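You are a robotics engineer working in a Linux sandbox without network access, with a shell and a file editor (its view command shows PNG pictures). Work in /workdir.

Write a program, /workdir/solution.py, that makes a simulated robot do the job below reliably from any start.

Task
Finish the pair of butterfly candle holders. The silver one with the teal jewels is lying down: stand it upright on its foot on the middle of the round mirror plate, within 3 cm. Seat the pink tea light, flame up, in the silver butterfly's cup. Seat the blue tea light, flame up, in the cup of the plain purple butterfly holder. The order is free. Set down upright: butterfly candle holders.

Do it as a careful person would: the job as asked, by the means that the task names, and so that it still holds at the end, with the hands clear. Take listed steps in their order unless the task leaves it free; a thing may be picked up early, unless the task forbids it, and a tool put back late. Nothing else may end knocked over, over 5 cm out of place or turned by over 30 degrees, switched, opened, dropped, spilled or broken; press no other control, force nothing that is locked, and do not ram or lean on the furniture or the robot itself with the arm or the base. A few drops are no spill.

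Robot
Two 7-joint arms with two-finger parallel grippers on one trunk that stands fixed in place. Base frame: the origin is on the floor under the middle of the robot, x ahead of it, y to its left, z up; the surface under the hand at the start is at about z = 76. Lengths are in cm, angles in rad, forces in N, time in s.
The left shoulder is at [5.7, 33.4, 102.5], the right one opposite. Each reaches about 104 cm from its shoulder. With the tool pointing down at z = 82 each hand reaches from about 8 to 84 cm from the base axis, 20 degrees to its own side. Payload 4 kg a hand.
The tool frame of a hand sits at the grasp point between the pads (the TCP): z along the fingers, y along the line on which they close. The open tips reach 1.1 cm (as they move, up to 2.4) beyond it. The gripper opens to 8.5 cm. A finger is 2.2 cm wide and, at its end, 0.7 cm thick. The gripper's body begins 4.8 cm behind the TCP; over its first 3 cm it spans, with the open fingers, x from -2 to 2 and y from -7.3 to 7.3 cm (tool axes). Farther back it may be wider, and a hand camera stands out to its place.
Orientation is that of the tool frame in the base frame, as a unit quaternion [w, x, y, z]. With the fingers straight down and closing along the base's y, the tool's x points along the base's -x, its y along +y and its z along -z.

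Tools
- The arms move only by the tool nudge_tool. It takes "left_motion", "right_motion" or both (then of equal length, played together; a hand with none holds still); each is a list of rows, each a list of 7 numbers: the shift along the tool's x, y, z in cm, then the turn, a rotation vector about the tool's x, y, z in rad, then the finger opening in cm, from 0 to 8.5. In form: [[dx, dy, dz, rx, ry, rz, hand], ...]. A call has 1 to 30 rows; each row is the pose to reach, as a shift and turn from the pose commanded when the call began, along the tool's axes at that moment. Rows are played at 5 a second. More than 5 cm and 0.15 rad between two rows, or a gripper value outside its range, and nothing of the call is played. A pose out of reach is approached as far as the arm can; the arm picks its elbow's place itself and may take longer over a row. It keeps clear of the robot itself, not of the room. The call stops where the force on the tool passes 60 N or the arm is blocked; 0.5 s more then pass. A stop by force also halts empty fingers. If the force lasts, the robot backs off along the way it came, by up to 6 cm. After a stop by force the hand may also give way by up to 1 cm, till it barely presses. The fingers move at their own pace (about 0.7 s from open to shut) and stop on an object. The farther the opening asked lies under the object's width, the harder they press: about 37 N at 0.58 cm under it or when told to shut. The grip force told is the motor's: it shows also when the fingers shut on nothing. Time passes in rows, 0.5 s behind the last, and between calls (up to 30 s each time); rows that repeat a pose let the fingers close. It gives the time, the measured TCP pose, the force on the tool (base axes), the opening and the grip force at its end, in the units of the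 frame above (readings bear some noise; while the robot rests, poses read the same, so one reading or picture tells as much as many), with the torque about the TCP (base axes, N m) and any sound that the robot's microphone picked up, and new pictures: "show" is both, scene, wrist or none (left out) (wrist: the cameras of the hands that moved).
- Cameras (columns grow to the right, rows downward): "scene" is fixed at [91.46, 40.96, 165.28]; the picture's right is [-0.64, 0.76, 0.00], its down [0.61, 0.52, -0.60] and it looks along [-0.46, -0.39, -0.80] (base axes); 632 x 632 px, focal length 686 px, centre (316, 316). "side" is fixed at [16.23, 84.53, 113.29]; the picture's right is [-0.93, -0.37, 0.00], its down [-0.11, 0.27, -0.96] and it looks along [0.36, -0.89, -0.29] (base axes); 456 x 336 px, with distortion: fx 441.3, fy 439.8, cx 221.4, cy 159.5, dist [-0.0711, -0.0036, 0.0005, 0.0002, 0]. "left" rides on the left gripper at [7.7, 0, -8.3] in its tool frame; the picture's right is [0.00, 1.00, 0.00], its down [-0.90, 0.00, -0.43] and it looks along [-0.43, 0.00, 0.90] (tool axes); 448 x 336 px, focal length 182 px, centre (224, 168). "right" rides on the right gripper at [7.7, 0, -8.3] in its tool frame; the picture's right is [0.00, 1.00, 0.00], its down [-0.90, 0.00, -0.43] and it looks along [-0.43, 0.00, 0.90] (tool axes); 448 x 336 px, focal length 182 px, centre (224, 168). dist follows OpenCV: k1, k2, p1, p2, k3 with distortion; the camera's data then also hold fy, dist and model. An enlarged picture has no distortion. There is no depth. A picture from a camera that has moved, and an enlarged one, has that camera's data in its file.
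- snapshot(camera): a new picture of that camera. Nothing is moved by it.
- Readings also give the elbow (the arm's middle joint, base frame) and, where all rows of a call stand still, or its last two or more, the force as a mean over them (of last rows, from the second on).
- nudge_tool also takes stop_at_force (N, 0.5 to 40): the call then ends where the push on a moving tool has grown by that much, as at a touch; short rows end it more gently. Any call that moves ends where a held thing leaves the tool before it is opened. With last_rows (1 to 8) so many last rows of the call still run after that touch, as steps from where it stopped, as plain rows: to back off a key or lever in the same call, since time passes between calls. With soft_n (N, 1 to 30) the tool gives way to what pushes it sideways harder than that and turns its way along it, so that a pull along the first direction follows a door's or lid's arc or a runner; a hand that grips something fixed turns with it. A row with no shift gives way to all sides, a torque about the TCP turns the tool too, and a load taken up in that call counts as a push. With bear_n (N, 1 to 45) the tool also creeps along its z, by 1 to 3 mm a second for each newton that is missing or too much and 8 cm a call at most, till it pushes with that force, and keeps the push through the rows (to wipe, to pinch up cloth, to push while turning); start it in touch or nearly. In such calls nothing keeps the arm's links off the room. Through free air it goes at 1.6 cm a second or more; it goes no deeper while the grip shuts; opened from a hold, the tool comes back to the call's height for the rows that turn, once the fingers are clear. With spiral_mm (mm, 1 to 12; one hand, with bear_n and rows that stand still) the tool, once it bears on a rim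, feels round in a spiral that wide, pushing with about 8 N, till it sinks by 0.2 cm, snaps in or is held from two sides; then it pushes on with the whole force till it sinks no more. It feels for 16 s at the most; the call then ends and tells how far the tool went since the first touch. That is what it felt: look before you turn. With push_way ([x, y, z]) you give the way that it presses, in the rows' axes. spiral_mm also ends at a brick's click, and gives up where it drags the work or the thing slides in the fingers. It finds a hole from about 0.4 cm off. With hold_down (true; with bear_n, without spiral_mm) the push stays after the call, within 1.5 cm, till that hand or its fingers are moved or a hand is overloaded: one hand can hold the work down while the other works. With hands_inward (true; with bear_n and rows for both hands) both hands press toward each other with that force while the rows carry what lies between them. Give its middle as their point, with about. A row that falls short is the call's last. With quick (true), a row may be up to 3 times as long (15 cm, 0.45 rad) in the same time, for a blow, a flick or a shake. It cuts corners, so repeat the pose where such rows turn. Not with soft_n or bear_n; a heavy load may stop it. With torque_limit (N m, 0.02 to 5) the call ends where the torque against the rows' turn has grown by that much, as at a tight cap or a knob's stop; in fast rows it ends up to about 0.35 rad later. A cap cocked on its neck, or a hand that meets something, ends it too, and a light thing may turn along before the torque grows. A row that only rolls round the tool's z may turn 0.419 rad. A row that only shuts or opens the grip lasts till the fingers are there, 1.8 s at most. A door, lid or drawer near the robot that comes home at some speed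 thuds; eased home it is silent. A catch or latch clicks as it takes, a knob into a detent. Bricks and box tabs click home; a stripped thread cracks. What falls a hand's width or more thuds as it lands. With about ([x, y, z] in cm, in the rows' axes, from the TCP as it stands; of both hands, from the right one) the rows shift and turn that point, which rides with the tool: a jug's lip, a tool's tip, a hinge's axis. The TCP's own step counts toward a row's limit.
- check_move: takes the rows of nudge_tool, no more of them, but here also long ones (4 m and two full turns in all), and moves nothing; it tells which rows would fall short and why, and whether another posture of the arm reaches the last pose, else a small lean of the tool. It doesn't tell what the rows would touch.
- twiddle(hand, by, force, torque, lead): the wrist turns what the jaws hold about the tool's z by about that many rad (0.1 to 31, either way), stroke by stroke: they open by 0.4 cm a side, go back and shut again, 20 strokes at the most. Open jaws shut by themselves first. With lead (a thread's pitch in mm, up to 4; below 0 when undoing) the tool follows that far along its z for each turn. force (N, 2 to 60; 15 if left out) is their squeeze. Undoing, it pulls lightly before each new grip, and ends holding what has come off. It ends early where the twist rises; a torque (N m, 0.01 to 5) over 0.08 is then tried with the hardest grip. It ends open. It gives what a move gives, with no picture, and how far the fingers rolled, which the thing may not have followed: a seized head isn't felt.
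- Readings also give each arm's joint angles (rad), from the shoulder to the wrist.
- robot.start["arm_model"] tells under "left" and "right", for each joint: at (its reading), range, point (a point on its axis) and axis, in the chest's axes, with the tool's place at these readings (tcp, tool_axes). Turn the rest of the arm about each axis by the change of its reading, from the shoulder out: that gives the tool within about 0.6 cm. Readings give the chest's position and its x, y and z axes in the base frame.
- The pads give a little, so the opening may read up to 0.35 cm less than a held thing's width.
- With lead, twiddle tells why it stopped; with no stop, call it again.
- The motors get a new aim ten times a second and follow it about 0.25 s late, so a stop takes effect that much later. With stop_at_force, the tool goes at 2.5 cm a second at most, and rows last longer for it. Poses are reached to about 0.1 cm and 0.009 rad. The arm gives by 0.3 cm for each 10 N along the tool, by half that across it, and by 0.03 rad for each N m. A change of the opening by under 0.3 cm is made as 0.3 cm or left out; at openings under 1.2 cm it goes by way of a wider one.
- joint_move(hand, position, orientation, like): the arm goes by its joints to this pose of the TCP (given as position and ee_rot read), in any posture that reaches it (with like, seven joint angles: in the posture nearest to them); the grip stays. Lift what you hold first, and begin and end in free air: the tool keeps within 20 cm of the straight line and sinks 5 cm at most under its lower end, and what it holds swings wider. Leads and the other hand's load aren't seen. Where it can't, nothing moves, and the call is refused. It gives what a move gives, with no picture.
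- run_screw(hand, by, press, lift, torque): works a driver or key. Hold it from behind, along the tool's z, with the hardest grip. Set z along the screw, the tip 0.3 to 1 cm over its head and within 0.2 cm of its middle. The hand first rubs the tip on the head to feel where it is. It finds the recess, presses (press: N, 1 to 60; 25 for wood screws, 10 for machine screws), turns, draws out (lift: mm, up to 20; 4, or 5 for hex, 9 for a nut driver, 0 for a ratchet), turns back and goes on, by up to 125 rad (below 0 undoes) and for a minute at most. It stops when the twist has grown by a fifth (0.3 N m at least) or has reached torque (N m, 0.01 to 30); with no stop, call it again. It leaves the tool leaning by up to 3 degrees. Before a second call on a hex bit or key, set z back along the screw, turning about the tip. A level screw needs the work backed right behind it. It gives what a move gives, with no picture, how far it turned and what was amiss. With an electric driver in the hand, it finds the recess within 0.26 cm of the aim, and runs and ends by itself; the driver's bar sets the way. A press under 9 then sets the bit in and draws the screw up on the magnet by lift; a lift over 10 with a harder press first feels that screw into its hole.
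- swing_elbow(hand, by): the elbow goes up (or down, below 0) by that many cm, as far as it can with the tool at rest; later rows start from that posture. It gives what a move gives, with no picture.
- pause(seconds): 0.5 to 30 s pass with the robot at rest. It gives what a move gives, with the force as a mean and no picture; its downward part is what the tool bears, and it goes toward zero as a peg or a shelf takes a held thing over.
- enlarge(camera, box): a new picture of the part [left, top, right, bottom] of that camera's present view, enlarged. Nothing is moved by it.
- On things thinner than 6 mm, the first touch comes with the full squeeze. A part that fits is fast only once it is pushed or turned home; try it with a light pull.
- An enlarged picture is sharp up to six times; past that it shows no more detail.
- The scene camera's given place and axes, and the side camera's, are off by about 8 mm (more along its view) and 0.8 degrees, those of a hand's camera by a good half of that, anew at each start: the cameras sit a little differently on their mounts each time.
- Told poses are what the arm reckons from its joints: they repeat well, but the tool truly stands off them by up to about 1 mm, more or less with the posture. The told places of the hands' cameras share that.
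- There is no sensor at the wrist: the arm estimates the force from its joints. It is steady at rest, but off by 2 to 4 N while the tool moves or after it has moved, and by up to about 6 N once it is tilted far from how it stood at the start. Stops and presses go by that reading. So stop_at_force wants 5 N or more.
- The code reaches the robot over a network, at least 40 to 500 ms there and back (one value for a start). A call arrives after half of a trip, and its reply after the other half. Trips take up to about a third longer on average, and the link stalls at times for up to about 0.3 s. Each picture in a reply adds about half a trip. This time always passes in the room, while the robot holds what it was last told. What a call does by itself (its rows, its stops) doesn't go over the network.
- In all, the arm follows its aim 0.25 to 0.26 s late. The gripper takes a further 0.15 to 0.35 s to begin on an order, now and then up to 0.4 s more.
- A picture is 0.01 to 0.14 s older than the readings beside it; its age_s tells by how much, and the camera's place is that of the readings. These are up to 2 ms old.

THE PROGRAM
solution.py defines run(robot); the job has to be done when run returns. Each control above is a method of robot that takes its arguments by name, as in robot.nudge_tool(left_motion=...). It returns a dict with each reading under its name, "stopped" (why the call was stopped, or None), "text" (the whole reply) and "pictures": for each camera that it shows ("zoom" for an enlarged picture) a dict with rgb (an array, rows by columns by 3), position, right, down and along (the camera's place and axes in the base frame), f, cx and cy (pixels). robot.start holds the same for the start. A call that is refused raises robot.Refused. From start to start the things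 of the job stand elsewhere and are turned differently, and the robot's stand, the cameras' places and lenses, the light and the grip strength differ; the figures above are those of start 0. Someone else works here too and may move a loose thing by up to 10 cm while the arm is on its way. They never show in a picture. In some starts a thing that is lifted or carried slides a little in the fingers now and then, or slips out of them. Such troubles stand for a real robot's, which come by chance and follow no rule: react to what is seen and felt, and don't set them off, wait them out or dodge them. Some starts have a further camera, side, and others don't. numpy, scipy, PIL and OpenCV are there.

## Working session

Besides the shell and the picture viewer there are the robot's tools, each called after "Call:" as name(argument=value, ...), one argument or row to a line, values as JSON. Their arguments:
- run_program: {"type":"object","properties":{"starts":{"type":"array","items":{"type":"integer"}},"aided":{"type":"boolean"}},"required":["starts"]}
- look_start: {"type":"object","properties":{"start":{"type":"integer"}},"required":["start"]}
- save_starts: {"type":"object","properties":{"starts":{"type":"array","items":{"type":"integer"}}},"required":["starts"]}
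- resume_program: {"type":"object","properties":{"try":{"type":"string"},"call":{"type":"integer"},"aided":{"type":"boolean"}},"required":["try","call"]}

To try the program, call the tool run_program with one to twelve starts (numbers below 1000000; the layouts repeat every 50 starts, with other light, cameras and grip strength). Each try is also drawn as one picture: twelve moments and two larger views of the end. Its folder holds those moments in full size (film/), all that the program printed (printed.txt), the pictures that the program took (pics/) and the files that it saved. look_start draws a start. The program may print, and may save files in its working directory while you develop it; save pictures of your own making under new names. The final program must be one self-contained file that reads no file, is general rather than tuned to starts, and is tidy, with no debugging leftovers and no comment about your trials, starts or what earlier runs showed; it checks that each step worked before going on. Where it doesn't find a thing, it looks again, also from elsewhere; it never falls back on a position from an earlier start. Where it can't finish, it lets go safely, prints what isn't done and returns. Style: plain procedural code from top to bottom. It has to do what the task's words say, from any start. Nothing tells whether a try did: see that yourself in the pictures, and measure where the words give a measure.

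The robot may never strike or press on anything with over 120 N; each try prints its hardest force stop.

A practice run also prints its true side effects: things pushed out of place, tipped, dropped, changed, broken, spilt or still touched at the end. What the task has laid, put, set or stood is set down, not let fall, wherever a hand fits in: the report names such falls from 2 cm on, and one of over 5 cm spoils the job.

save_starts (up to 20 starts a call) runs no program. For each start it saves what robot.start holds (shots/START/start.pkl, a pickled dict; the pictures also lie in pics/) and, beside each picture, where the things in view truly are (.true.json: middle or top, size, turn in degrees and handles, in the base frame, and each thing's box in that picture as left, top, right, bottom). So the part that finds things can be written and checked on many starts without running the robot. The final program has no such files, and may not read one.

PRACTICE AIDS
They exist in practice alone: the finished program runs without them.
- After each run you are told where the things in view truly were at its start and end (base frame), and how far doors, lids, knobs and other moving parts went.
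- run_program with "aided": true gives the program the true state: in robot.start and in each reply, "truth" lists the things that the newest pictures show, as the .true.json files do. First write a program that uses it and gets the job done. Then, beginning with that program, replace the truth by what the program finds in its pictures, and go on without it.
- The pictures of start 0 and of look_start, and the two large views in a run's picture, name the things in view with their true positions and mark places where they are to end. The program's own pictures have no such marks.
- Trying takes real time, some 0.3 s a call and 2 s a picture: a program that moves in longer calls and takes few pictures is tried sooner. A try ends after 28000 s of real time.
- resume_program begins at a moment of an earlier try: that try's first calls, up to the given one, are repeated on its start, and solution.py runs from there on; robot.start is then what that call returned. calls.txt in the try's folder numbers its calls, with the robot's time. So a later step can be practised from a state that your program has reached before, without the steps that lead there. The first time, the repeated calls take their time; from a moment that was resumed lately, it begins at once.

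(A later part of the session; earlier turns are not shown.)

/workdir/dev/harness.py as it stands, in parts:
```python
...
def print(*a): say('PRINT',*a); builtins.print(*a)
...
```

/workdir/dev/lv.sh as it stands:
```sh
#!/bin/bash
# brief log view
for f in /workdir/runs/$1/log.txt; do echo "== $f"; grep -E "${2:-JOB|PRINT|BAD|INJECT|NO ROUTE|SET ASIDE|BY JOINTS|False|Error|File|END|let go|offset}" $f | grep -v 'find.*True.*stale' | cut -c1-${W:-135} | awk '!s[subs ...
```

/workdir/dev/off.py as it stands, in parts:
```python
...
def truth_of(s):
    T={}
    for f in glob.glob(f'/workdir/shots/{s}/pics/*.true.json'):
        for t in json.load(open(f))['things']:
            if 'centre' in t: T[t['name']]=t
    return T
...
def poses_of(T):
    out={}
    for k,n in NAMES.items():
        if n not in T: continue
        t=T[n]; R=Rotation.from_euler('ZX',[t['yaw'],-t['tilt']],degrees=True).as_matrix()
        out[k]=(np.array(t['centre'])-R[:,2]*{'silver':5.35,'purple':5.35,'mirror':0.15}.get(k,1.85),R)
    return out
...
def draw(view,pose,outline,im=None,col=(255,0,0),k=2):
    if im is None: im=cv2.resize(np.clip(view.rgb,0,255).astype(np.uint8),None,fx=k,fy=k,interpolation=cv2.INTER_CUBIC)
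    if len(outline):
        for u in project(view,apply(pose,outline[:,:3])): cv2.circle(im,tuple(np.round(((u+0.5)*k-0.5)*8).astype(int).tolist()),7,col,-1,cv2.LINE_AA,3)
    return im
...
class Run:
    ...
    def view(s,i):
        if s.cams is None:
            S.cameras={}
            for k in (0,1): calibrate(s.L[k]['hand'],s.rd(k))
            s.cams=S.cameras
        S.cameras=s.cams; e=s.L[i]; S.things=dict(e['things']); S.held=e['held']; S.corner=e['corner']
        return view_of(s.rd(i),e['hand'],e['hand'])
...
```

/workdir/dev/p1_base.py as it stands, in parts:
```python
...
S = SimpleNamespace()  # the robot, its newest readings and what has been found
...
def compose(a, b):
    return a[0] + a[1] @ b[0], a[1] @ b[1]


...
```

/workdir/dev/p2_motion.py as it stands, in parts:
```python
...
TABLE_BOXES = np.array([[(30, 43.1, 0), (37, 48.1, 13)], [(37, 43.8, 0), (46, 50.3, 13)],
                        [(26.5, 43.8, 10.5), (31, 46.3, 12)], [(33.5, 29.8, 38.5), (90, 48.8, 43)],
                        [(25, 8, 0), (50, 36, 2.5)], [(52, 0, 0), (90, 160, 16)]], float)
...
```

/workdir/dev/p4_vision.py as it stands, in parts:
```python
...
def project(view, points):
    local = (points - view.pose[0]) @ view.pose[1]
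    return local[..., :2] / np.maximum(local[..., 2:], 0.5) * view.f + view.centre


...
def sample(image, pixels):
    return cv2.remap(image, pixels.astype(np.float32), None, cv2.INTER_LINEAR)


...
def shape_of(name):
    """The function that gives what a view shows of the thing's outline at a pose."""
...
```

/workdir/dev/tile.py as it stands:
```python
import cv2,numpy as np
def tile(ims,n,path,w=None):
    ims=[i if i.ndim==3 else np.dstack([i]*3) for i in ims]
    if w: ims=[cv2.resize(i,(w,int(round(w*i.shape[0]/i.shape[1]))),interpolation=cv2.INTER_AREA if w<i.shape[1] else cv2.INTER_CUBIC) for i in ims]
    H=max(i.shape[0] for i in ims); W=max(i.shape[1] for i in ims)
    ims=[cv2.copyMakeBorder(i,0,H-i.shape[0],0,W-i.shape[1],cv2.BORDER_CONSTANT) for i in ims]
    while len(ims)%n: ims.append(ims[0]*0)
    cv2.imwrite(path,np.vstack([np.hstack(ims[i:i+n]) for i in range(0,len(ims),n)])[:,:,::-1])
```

```bash
cd /workdir/dev && for s in 12 14; do W=120 ./lv.sh 014_start$s "JOB|INJ|track (blue|pink)|search (blue|pink)|offset|hold|stop" | sed -n '/INJ/,$p' | sed 's/stopped in row.*the c//' | head -34; done
```

```text
 220   INJECTED DROP blue rim [ 51.11 -45.4   81.86] tilt 0.00
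 256     search blue r #43 share 0.38 err [ 1.06  1.01 -0.15] 179.4deg BAD
 256     search blue l #44 share 0.39 err [ 35.46 106.68  -0.62] 119.9deg BAD
 256 JOB blue left into None score 1.00 chain 0.87 cost 0.09 goal [54.74  4.01 77.8 ] -32 cpu 34
 284     track blue l #46 share 0.46 err [ 35.71 107.18  -0.68] 119.0deg BAD
 288     track blue l #47 share 0.39 err [ 35.74 107.08  -0.59] 113.3deg BAD
 293     track blue l #48 share 0.03 err [ 36.99 107.21  -0.57] 116.7deg BAD
 314     search blue l #54 share 0.41 err [ 35.55 106.57  -0.71] 119.8deg BAD
 314 JOB blue left into None score 1.00 chain 1.00 cost 0.08 goal [55.3   3.01 77.8 ] -90 cpu 39
 333     track blue l #56 share 0.47 err [ 35.79 107.18  -0.71] 119.0deg BAD
 337     track blue l #57 share 0.40 err [ 35.33 107.12  -0.21] 113.2deg BAD
 342     track blue l #58 share 0.03 err [ 36.68 107.22  -0.56] 118.0deg BAD
 362     search blue l #64 share 0.38 err [ 35.44 106.54  -0.67] 117.4deg BAD
 362     search blue r #65 share 0.40 err [ 1.44  1.48 -0.18] 1.1deg BAD
 362 JOB blue right into None score 1.00 chain -9.00 cost 0.11 goal [58.1  3.  76. ] 142 cpu 47
 393     track blue r #67 share 0.45 err [1.47 1.69 0.25] 3.2deg BAD
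 396     stop right stopped in row 6 (right hand): the force on the tool changed by as much as was asked; the  [ 52.16 -
 404 PRINT Setback: the right arm stopped: stopped in row 6 (right hand): the force on the tool changed by as much as wa
 418 JOB blue right into None score 1.00 chain -9.00 cost 0.11 goal [58.1  3.  76. ] 143 cpu 51
 439     track blue r #75 share 0.42 err [1.57 2.21 0.62] 6.2deg BAD
 442     stop right stopped in row 8 (right hand): the force on the tool changed by as much as was asked; the  [ 52.27 -
 450 PRINT Setback: the right arm stopped: stopped in row 8 (right hand): the force on the tool changed by as much as wa
 464     search blue r #82 share 0.43 err [ 1.38  1.57 -0.09] 1.2deg BAD
 464 JOB blue right into None score 1.00 chain -9.00 cost 0.10 goal [58.1  3.  76. ] 144 cpu 57
 488     track blue r #84 share 0.46 err [1.6  2.17 0.54] 6.3deg BAD
 491     stop right stopped in row 8 (right hand): the force on the tool changed by as much as was asked; the  [ 52.07 -
 513     search blue r #91 share 0.43 err [ 0.93  1.06 -0.07] 179.5deg BAD
 513 JOB blue right into None score 0.73 chain -9.00 cost 0.15 goal [54.1  3.  76. ] 22 cpu 62
 533     track blue r #93 share 0.53 err [0.72 1.07 0.11] 179.8deg BAD
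 536     stop right stopped in row 6 (right hand): the force on the tool changed by as much as was asked; the  [ 49.74 -
 555     search blue r #101 share 0.41 err [ 1.16  1.66 -0.04] 1.6deg BAD
 555 JOB blue right into None score 1.00 chain -9.00 cost 0.13 goal [58.1  3.  76. ] 91 cpu 70
 580     track blue r #103 share 0.48 err [1.31 2.16 0.53] 8.6deg BAD
 582     stop right stopped in row 7 (right hand): the force on the tool changed by as much as was asked; the  [ 51.65 -
  90   INJECTED DROP blue rim [ 42.55 -31.5   78.27] tilt 0.00
 127     search blue r #19 share 0.66 err [ 0.63 -0.57 -0.72] 144.9deg BAD
 127 JOB blue right into None score 1.00 chain -9.00 cost 0.04 goal [ 54.79 -11.73  77.8 ] 77 cpu 25
 148     track blue r #21 share 0.69 err [ 0.56 -0.48 -0.76] 144.7deg BAD
 150     stop right stopped in row 4 (right hand): the force on the tool changed by as much as was asked; the  [ 43.61 -
 158 PRINT Setback: the right arm stopped: stopped in row 4 (right hand): the force on the tool changed by as much as wa
 170 JOB blue right into None score 1.00 chain -9.00 cost 0.01 goal [ 54.8  -11.71  77.8 ] 76 cpu 28
 188     track blue r #29 share 0.69 err [ 0.57 -0.52 -0.78] 144.3deg BAD
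 190     stop right stopped in row 4 (right hand): the force on the tool changed by as much as was asked; the  [ 43.55 -
 211 JOB blue right into None score 1.00 chain -9.00 cost 0.09 goal [ 55.11 -12.84  77.8 ] 134 cpu 31
 232     track blue r #37 share 0.71 err [ 0.64 -0.51 -0.76] 144.5deg BAD
 234     stop right stopped in row 4 (right hand): the force on the tool changed by as much as was asked; the  [ 43.62 -
 255 JOB blue right into None score 1.00 chain -9.00 cost 0.08 goal [ 55.5  -10.89  77.8 ] 23 cpu 35
 282     track blue r #45 share 0.51 err [ 0.16 -0.38 -0.75] 144.3deg BAD
 284     stop right stopped in row 4 (right hand): the force on the tool changed by as much as was asked; the  [ 43.2  -
 310 JOB blue right into None score 1.00 chain -9.00 cost 0.08 goal [ 42.79 -14.77  77.8 ] 79 cpu 39
 335     track blue r #53 share 0.39 err [ 0.12 -0.28 -0.68] 141.1deg BAD
 337     stop right stopped in row 4 (right hand): the force on the tool changed by as much as was asked; the  [ 43.15 -
 364 JOB blue right into None score 1.00 chain -9.00 cost 0.09 goal [ 55.07 -12.8   77.8 ] 132 cpu 43
 389     track blue r #61 share 0.56 err [-0.09 -0.86 -0.65] 134.7deg BAD
 393     stop right stopped in row 11 (right hand): the force on the tool changed by as much as was asked; the [ 42.35 -
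 402 PRINT Setback: the right arm stopped: stopped in row 11 (right hand): the force on the tool changed by as much as w
 421     search blue r #69 share 0.40 err [ 0.14 -0.48 -0.29] 105.7deg BAD
 421     search blue l #70 share 0.28 err [37.23 93.01 -0.61] 100.4deg BAD
 421 JOB blue left into None score 0.89 chain 0.45 cost 0.03 goal [ 45.16 -15.01  77.8 ] -90 cpu 58
 464     track blue l #72 share 0.14 err [ 0.22 -0.4  -0.22] 105.5deg BAD
 489     search blue r #78 share 0.65 err [ 0.65 -0.58 -0.88] 144.5deg BAD
 489 JOB blue right into None score 1.00 chain -9.00 cost 0.08 goal [ 50.78 -14.8   77.8 ] 80 cpu 63
 515     track blue r #80 share 0.47 err [-0.62 -1.16 -1.01] 140.1deg BAD
 518     stop right stopped in row 10 (right hand): the force on the tool changed by as much as was asked; the [ 42.38 -
 527 PRINT Setback: the right arm stopped: stopped in row 10 (right hand): the force on the tool changed by as much as w
 545     search blue r #88 share 0.41 err [ 0.19 -0.41 -0.28] 105.9deg BAD
 545 JOB blue left into None score 1.00 chain 0.46 cost 0.04 goal [ 45.16 -14.96  77.8 ] -88 cpu 77
 588     track blue l #90 share 0.32 err [ 0.11 -0.41 -0.27] 105.2deg BAD
```

```bash
cd /workdir/dev && cat > show.py <<'E'
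exec(open('off.py').read())
ims=[]; k=int(os.environ.get('K',1))
for spec in sys.argv[2:]:
    name,idx=spec.split(':'); r=Run(name)
    for i in map(int,idx.split(',')):
        v=r.view(i); im=draw(v,None,[],k=k)
        for kind,name,a,res in r.L[i]['calls']:
            pose=compose(v.tool,res) if kind=='hold' else res[0]
            if pose is not None and not os.environ.get('RAW'): draw(v,pose,shape_of(name)(v,pose),im,(255,0,0) if kind=='hold' else (0,255,0),k)
        cv2.putText(im,r.dir[-7:]+' #%d'%i,(4,18),0,0.6,(255,255,0),2); ims.append(im)
tile.tile(ims,int(sys.argv[1]),'a.png')
E
python3 show.py 3 014_start12:43,46,67,93 014_start14:19,21,61,72; for s in 15 16; do W=120 ./lv.sh 014_start$s "JOB|INJ|track (blue|pink)|search (blue|pink|silver)|offset|PRINT|SET" | sed -n '/INJ/,$p' | sed 's/stopped in row.*the c//' | head -60 | grep -v 'track.*deg$'; done
```

```text
  70   INJECTED DROP blue rim [ 54.12 -27.68  79.71] tilt 0.01
  85 PRINT Setback: the held thing left the tool (injected)
 102     search blue r #19 share 0.69 err [ 0.09  0.01 -0.05] 30.9deg BAD
 102 JOB blue right into purple score 1.00 chain 1.00 cost 0.04 goal [ 54.47 -28.16  76.41] 90 cpu 17
 126     track blue r #21 share 0.76 err [-0.25  0.17  0.31] 36.9deg BAD
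 131     track blue r #22 share 0.74 err [-0.23  0.19  0.24] 37.0deg BAD
 135     track blue r #23 share 0.68 err [-0.21  0.22  0.18] 36.9deg BAD
 147 PRINT Setback: the blue tea light is not held right
 163     search blue r #31 share 0.76 err [-0.21 -0.11  0.75] 37.4deg BAD
 163 JOB blue right into purple score 1.00 chain 1.00 cost 0.18 goal [ 54.14 -28.03  76.45] 90 cpu 20
 184     track blue r #33 share 0.77 err [-0.25 -0.01  0.35] 39.0deg BAD
 189     track blue r #34 share 0.80 err [-0.25  0.01  0.27] 39.0deg BAD
 193     track blue r #35 share 0.71 err [-0.25  0.06  0.17] 38.8deg BAD
 221     search blue r #43 share 0.63 err [ 0.17 -0.03  1.09] 2.7deg BAD
 221 JOB blue right into purple score 1.00 chain 1.00 cost 0.02 goal [ 54.32 -28.45  76.41] 90 cpu 23
 250 PRINT Setback: the blue tea light lies otherwise than it seemed
 267 JOB silver right into None score 0.79 chain 0.79 cost 0.11 goal [54.12 -3.13 76.21] -45 cpu 28
 314   INJECTED DROP silver carry [58.97 -0.02 80.72] tilt 0.46
 334 PRINT Setback: the right arm stopped: the held thing left the tool (injected)
 354     search silver l #62 share 0.42 err [-0.05 -0.41 -0.29] 3.9deg
 354 JOB silver left into None score 0.71 chain 0.79 cost 0.06 goal [54.12 -3.13 76.21] -75 cpu 39
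 432 JOB pink right into silver score 1.00 chain 0.93 cost 0.01 goal [54.33 -3.9  76.78] -165 cpu 45
 477   offset [ 0.47 -1.74  0.  ] 5.5
 477   INJECTED DROP pink near [54.68 -5.54 82.26] tilt 0.01
 507     search pink r #88 share 0.04 err [-1.93  8.25  0.23] 133.0deg BAD
 507     search pink l #89 share 0.15 err [-0.12  9.36 -0.24] 133.0deg BAD
 507     search pink r #90 share 0.51 err [0.22 0.83 0.03] 95.2deg BAD
 507 JOB pink right into None score 1.00 chain 0.65 cost 0.17 goal [48.15 12.41 77.8 ] 70 cpu 56
 538     track pink r #91 share 0.54 err [-0.08  0.86  0.28] 95.0deg BAD
 542     track pink r #92 share 0.55 err [-0.04  0.91  0.22] 95.3deg BAD
 546     track pink r #93 share 0.60 err [-0.08  0.93  0.2 ] 95.4deg BAD
 559 PRINT Setback: the pink tea light is not held right
 575     search pink r #102 share 0.36 err [ 0.42  1.26 -0.04] 179.7deg BAD
 575     search pink l #103 share 0.41 err [-0.09  1.15 -0.05] 179.8deg BAD
 575 JOB pink right into None score 0.69 chain 0.60 cost 0.14 goal [49.28 12.   76.  ] 53 cpu 62
 602     track pink r #104 share 0.43 err [0.14 1.21 0.09] 179.8deg BAD
 606     track pink r #105 share 0.50 err [0.13 1.19 0.1 ] 179.7deg BAD
 610     track pink r #106 share 0.53 err [0.12 1.22 0.12] 179.9deg BAD
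 652 JOB pink left into silver score 1.00 chain 1.00 cost 0.06 goal [54.33 -3.9  76.78] -75 cpu 68
 736 PRINT Done: the silver holder stands on the mirror and both tea lights are seated.
  76   INJECTED DROP blue rim [ 48.95 -46.92  78.04] tilt 0.01
  90 PRINT Setback: the held thing left the tool (injected)
 107     search blue r #18 share 0.54 err [ 0.31 -0.19 -0.56] 161.4deg BAD
 107 JOB blue right into None score 0.28 chain 0.07 cost 0.03 goal [ 51.92 -11.72  77.8 ] 77 cpu 22
 136     track blue r #20 share 0.15 err [ 0.69 -0.5  -0.02] 144.0deg BAD
 144 PRINT Setback: the blue tea light is not where it was
 164     search blue r #26 share 0.41 err [ 0.28 -0.49 -0.49] 110.6deg BAD
 164 JOB blue right into None score 1.00 chain -0.34 cost 0.01 goal [60.6  -4.91 77.8 ] 24 cpu 32
 189     track blue r #28 share 0.38 err [ 0.35 -0.81 -0.05] 129.5deg BAD
 197 PRINT Setback: the blue tea light lies otherwise than it seemed
 208     search blue r #35 share 0.57 err [ 0.01 -0.11  0.09] 27.8deg BAD
 208 JOB blue right into purple score 1.00 chain 1.00 cost 0.14 goal [ 48.62 -46.8   76.42] 90 cpu 34
 230     track blue r #37 share 0.63 err [ 0.11 -0.39  0.35] 25.2deg BAD
 234     track blue r #38 share 0.59 err [ 0.1  -0.37  0.24] 24.9deg BAD
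 238     track blue r #39 share 0.54 err [ 0.15 -0.38  0.16] 24.9deg BAD
 247   SET ASIDE
 267 PRINT Setback: the blue tea light has slid in the fingers
 279 JOB blue right into purple score 1.00 chain 0.91 cost 0.05 goal [ 48.59 -46.7   76.4 ] 171 cpu 43
 369 JOB silver right into None score 0.78 chain 0.76 cost 0.09 goal [47.22  3.01 76.2 ] -60 cpu 50
 419   INJECTED DROP silver carry [65.83  4.93 81.73] tilt 1.18
 430 PRINT Setback: the right arm stopped: the held thing left the tool (injected)
 442     search silver r #72 share 0.48 err [-0.06 -0.19  0.48] 0.3deg
 442 JOB silver right into None score 0.78 chain 0.78 cost 0.04 goal [47.22  3.01 76.2 ] 120 cpu 57
 518 JOB pink left into silver score 1.00 chain 0.92 cost 0.01 goal [46.91  3.73 76.66] 120 cpu 62
 560   offset [0.83 0.1  0.  ] 2.0068368878798624
 560   INJECTED DROP pink rim [47.65  3.94 78.52] tilt 0.00
 589 JOB pink right into silver score 1.00 chain 1.00 cost 0.30 goal [46.91  3.73 76.66] 90 cpu 65
 615 PRINT Setback: the pink tea light lies otherwise than it seemed
 628 PRINT Done: the silver holder stands on the mirror and both tea lights are seated.
```

View /workdir/dev/a.png

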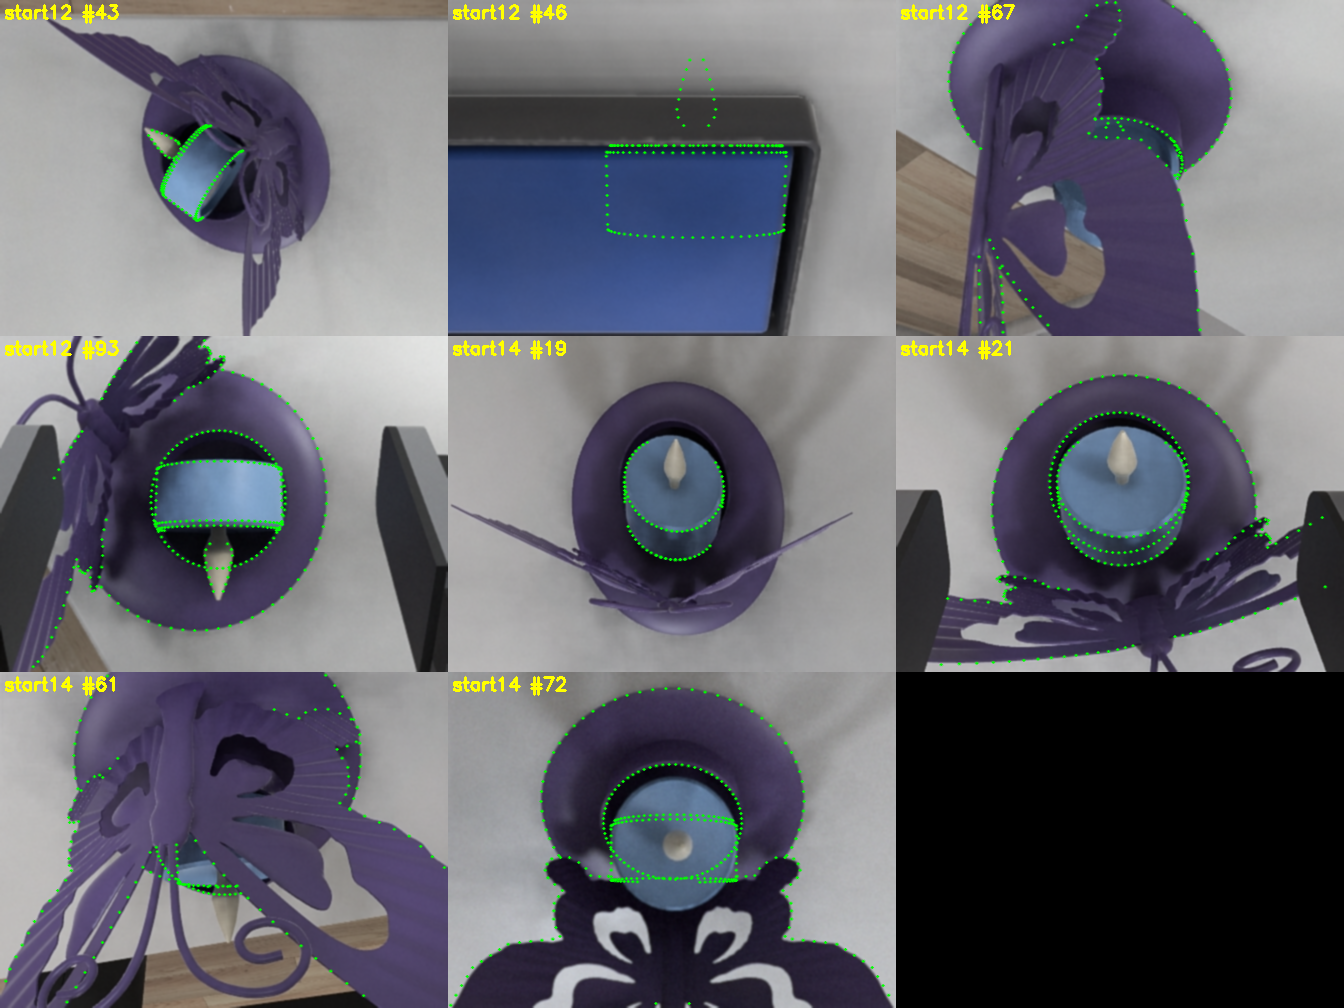

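```bash
cd /workdir/dev && grep -E "hold blue|left the tool" ../runs/013_start6/log.txt | cut -c1-100 | tail -16; grep -E "JOB|hold |left the tool|track" ../runs/014_start12/log.txt | cut -c1-170 | head -24 | grep -v "^ *[0-9]* *track.*deg$"; grep -n -B3 -A3 -E "left the tool" ../runs/014_start12/calls.txt | cut -c1-200 | head -20; head -c 600 ../runs/014_start12/calls.txt; python3 show.py 4 014_start15:90,91,93,103,104,106,107,108
```

```text
  90 PRINT Setback: the right arm stopped: stopped in row 14 (right hand): the held thing left the t
 226     hold blue #43 gap 3.69 [-0.02  0.    0.46] [-0.1  -2.4   0.05] err [-0.03  0.15  0.01] 4.0d
 230     hold blue #44 gap 3.69 [-0.03  0.    0.47] [-0.05 -2.44  0.03] err [-0.04  0.07  0.02] 4.0d
 236     hold blue #45 gap 3.69 [-0.03  0.    0.47] [-0.06 -2.52  0.04] err [-0.01  0.1  -0.03] 4.1d
 242     hold blue #46 gap 3.69 [-0.03  0.    0.46] [-0.1  -2.55  0.05] err [-0.06  0.14 -0.01] 4.1d
 249     hold blue #47 gap 3.69 [-0.03  0.    0.46] [-0.1  -2.59  0.05] err [-0.05  0.09  0.01] 4.2d
 255     hold blue #48 gap 3.69 [-0.03  0.    0.46] [-0.14 -2.64  0.06] err [-0.    0.1   0.01] 4.1d
 262     hold blue #49 gap 3.69 [-0.03  0.    0.47] [-0.07 -2.55  0.04] err [0.01 0.14 0.02] 4.1deg
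 268     hold blue #50 gap 3.69 [0.01 0.   0.45] [-0.1  -1.16  0.05] err [-0.02  0.09 -0.03] 1.9deg
 274     hold blue #51 gap 3.69 [0.02 0.   0.45] [-0.1  -0.75  0.06] err [ 0.02  0.07 -0.02] 0.5deg
 280     hold blue #52 gap 3.69 [0.03 0.   0.44] [-0.07 -0.38  0.04] err [-0.02  0.03 -0.01] 0.6deg
 286     hold blue #53 gap 3.69 [ 0.03 -0.    0.44] [-0.05 -0.45  0.03] err [-0.06  0.1   0.04] 0.2d
 292     hold blue #54 gap 3.69 [0.02 0.   0.44] [-0.17 -0.42  0.08] err [-0.01  0.07  0.03] 0.6deg
 298     hold blue #55 gap 3.69 [0.03 0.01 0.44] [-0.27 -0.35  0.11] err [-0.02  0.04 -0.06] 0.1deg
 303     stop right stopped in row 3 (right hand): the held thing left the tool; the commanded pose 
 311 PRINT Setback: the right arm stopped: stopped in row 3 (right hand): the held thing left the to
   8 JOB blue right into purple score 1.00 chain 0.89 cost 0.00 goal [ 51.17 -45.93  76.32] -98 cpu 14
  80     stop right stopped in row 11 (right hand): the held thing left the tool; the commanded pose is now th [ 53.77 -52.81  84.92] [0.5, -0.6, -0.2]
  89 PRINT Setback: the right arm stopped: stopped in row 11 (right hand): the held thing left the tool; the commanded pose is now the measured one
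 107 JOB blue left into None score 1.00 chain 1.00 cost 0.00 goal [55.3  3.  77.8] -90 cpu 20
 138     track blue l #21 share 0.46 err [ 28.74 104.38   0.41] 130.1deg BAD
 142     track blue l #22 share 0.41 err [ 28.57 104.26   0.71] 142.0deg BAD
 147     track blue l #23 share 0.03 err [ 30.31 104.4    0.63] 131.6deg BAD
 170 JOB blue right into purple score 0.32 chain 0.38 cost 0.15 goal [ 51.17 -45.93  76.32] 52 cpu 29
 235 PRINT Setback: the held thing left the tool (injected)
 256 JOB blue left into None score 1.00 chain 0.87 cost 0.09 goal [54.74  4.01 77.8 ] -32 cpu 34
 284     track blue l #46 share 0.46 err [ 35.71 107.18  -0.68] 119.0deg BAD
 288     track blue l #47 share 0.39 err [ 35.74 107.08  -0.59] 113.3deg BAD
 293     track blue l #48 share 0.03 err [ 36.99 107.21  -0.57] 116.7deg BAD
 314 JOB blue left into None score 1.00 chain 1.00 cost 0.08 goal [55.3   3.01 77.8 ] -90 cpu 39
 333     track blue l #56 share 0.47 err [ 35.79 107.18  -0.71] 119.0deg BAD
 337     track blue l #57 share 0.40 err [ 35.33 107.12  -0.21] 113.2deg BAD
 342     track blue l #58 share 0.03 err [ 36.68 107.22  -0.56] 118.0deg BAD
 362 JOB blue right into None score 1.00 chain -9.00 cost 0.11 goal [58.1  3.  76. ] 142 cpu 47
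1 2.7 s joint_move
2 4.3 s joint_move
3 5.7 s joint_move
4 7.4 s joint_move
5 8.5 s pause
6 8.6 s snapshot
7 8.8 s snapshot
8 10.2 s enlarge
9 10.7 s enlarge
10 11.9 s enlarge
11 14.3 s enlarge
12 14.8 s enlarge
13 27.8 s joint_move
14 33.6 s joint_move
15 36.4 s joint_move
16 37.7 s joint_move
17 39.5 s nudge_tool
18 43.2 s joint_move
19 46.3 s joint_move
20 48.7 s joint_move
21 54.0 s joint_move
22 56.4 s joint_move
23 57.5 s pause
24 57.7 s enlarge
25 60.6 s nudge_tool
26 61.7 s pause
27 61.9 s enlarge
28 64.5 s nudge_tool
29 65.6 s pause
30 65.8 s enlarge
31 67.2 s nudge_tool
32 69.4 s nud
```

View /workdir/dev/a.png

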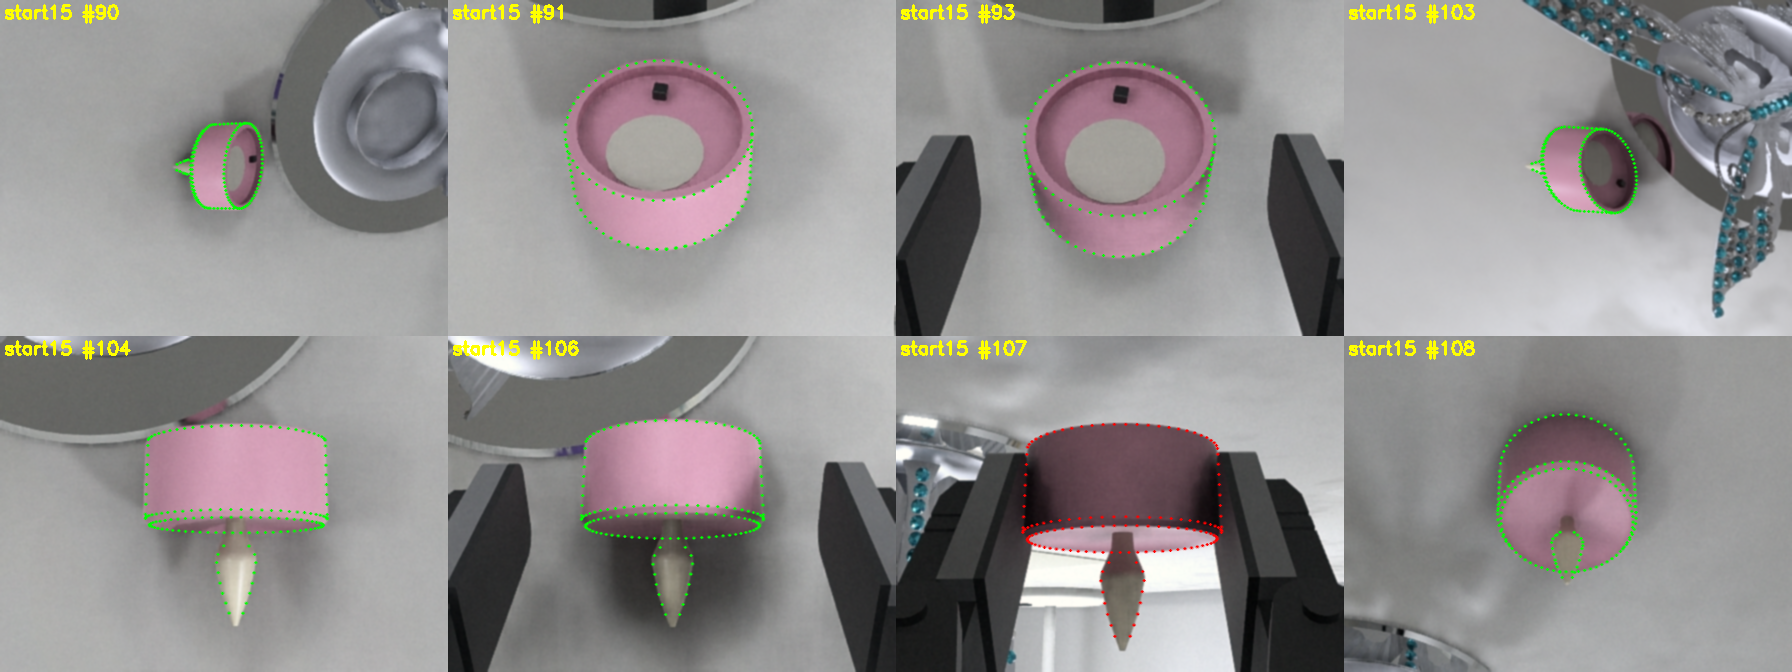

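```bash
cd /workdir/dev && for f in ../runs/01[234]*/log.txt; do awk -v f=$(basename $(dirname $f)) '/JOB/{j=$3" "$4" "$6; n=0} /hold (blue|pink)/{if(n++==0){sub(/ err.*/,""); sub(/.*gap/,""); print f,j,$0}}' $f; done | tr -s ' '
```

```text
012_start1 blue left None 3.72 [-0.15 -0. 0.11] [-0.06 -0.58 0.01]
012_start1 blue right purple 3.69 [ 0.02 -0. 0.43] [ 0.08 -0.21 -0.04]
012_start1 pink left silver 3.69 [-0.1 -0. 0.24] [ 0. -1.01 0.02]
013_start10 blue left None 3.75 [-0.08 -0. 0.06] [-0.08 -0.57 -0. ]
013_start10 blue right purple 3.75 [-0.11 -0.01 -0.05] [ 0.1 -0.23 -0.01]
013_start10 pink left silver 3.73 [ 0.05 -0.01 0.07] [-0.16 -0.1 0.1 ]
013_start11 blue right purple 3.66 [-0.02 0.01 0.45] [-0.09 0.46 -0.04]
013_start11 pink left silver 3.66 [-0.03 -0.01 0.08] [ 0.04 -0.57 0.03]
013_start3 blue left None 3.72 [-0.09 0.01 0.1 ] [-0.07 -0.49 -0. ]
013_start3 blue right purple 3.72 [-0.04 -0. 0.04] [ 0.1 -0.32 -0.03]
013_start3 pink left silver 3.72 [-0.13 0.01 0.11] [-0.02 -0.06 -0.03]
013_start5 blue left None 3.72 [-0.06 0.01 0.12] [-0.34 -0.67 -0.01]
013_start5 blue right purple 3.72 [-0.01 -0. 0.05] [-0.13 -0.47 0.09]
013_start5 pink right silver 3.72 [-0.06 0.01 0.11] [-0.26 -0.49 0.1 ]
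013_start5 pink right silver 3.72 [-0.05 -0. 0.1 ] [ 0.13 0.2 -0.05]
013_start6 blue right purple 3.69 [-0.02 0. 0.46] [-0.1 -2.4 0.05]
013_start8 pink left silver 3.76 [-0.1 -0.01 0.09] [ 0.18 -0.57 -0.05]
014_start15 pink right None 3.67 [-0.12 -0. 0.06] [ 0.09 -0.33 -0.17]
014_start15 pink left silver 3.67 [-0.07 -0. 0.02] [ 0.1 0.29 -0.03]
014_start16 blue right purple 3.72 [ 0.45 0.04 -0.02] [-0.79 23.5 0.48]
014_start16 blue right purple 3.69 [-0.07 -0. -0.04] [-0.08 0.33 0.05]
```

```bash
cd /workdir/dev && cat > e5.py <<'E'
exec(open('off.py').read())
r=Run('014_start12'); ims=[]
for i in (2,3):
    v=r.view(i); S.corner=r.L[6]['corner']; g=np.dstack(np.meshgrid(np.arange(170,-10,-0.2),np.arange(70,-5,-0.2),[0.5]))[:,:,[1,0,2]]+S.corner
    im=np.clip(sample(v.rgb,project(v,g)),0,255).astype(np.uint8).copy()
    for y in range(0,171,10): cv2.putText(im,str(y),(int((170-y)*5)-8,370),0,0.35,(255,0,0),1); cv2.line(im,(int((170-y)*5),0),(int((170-y)*5),8),(255,0,0))
    for x in range(0,71,10): cv2.putText(im,str(x),(0,int((70-x)*5)+4),0,0.35,(255,0,0),1)
    for b in TABLE_BOXES: cv2.rectangle(im,(int((170-b[0,1])*5),int((70-b[0,0])*5)),(int((170-b[1,1])*5),int((70-b[1,0])*5)),(0,200,0))
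    ims.append(im)
tile.tile(ims,1,'a.png',1350)
P={}
for s in range(50):
    T=poses_of(truth_of(s)); c=T['silver'][0][:2]-(40.1,89.5)
    for k in T: P.setdefault(k,[]).append(T[k][0][:2]-c)
for k in P: print(k,np.min(P[k],0),np.max(P[k],0))
E
python3 e5.py
```

```text
silver [40.1 89.5] [40.1 89.5]
purple [ 5.34 30.57] [20.64 61.27]
mirror [ 6.04 54.07] [20.14 89.17]
pink [ 1.74 70.97] [ 24.04 114.87]
blue [ 2.44 80.37] [ 24.14 125.67]
```

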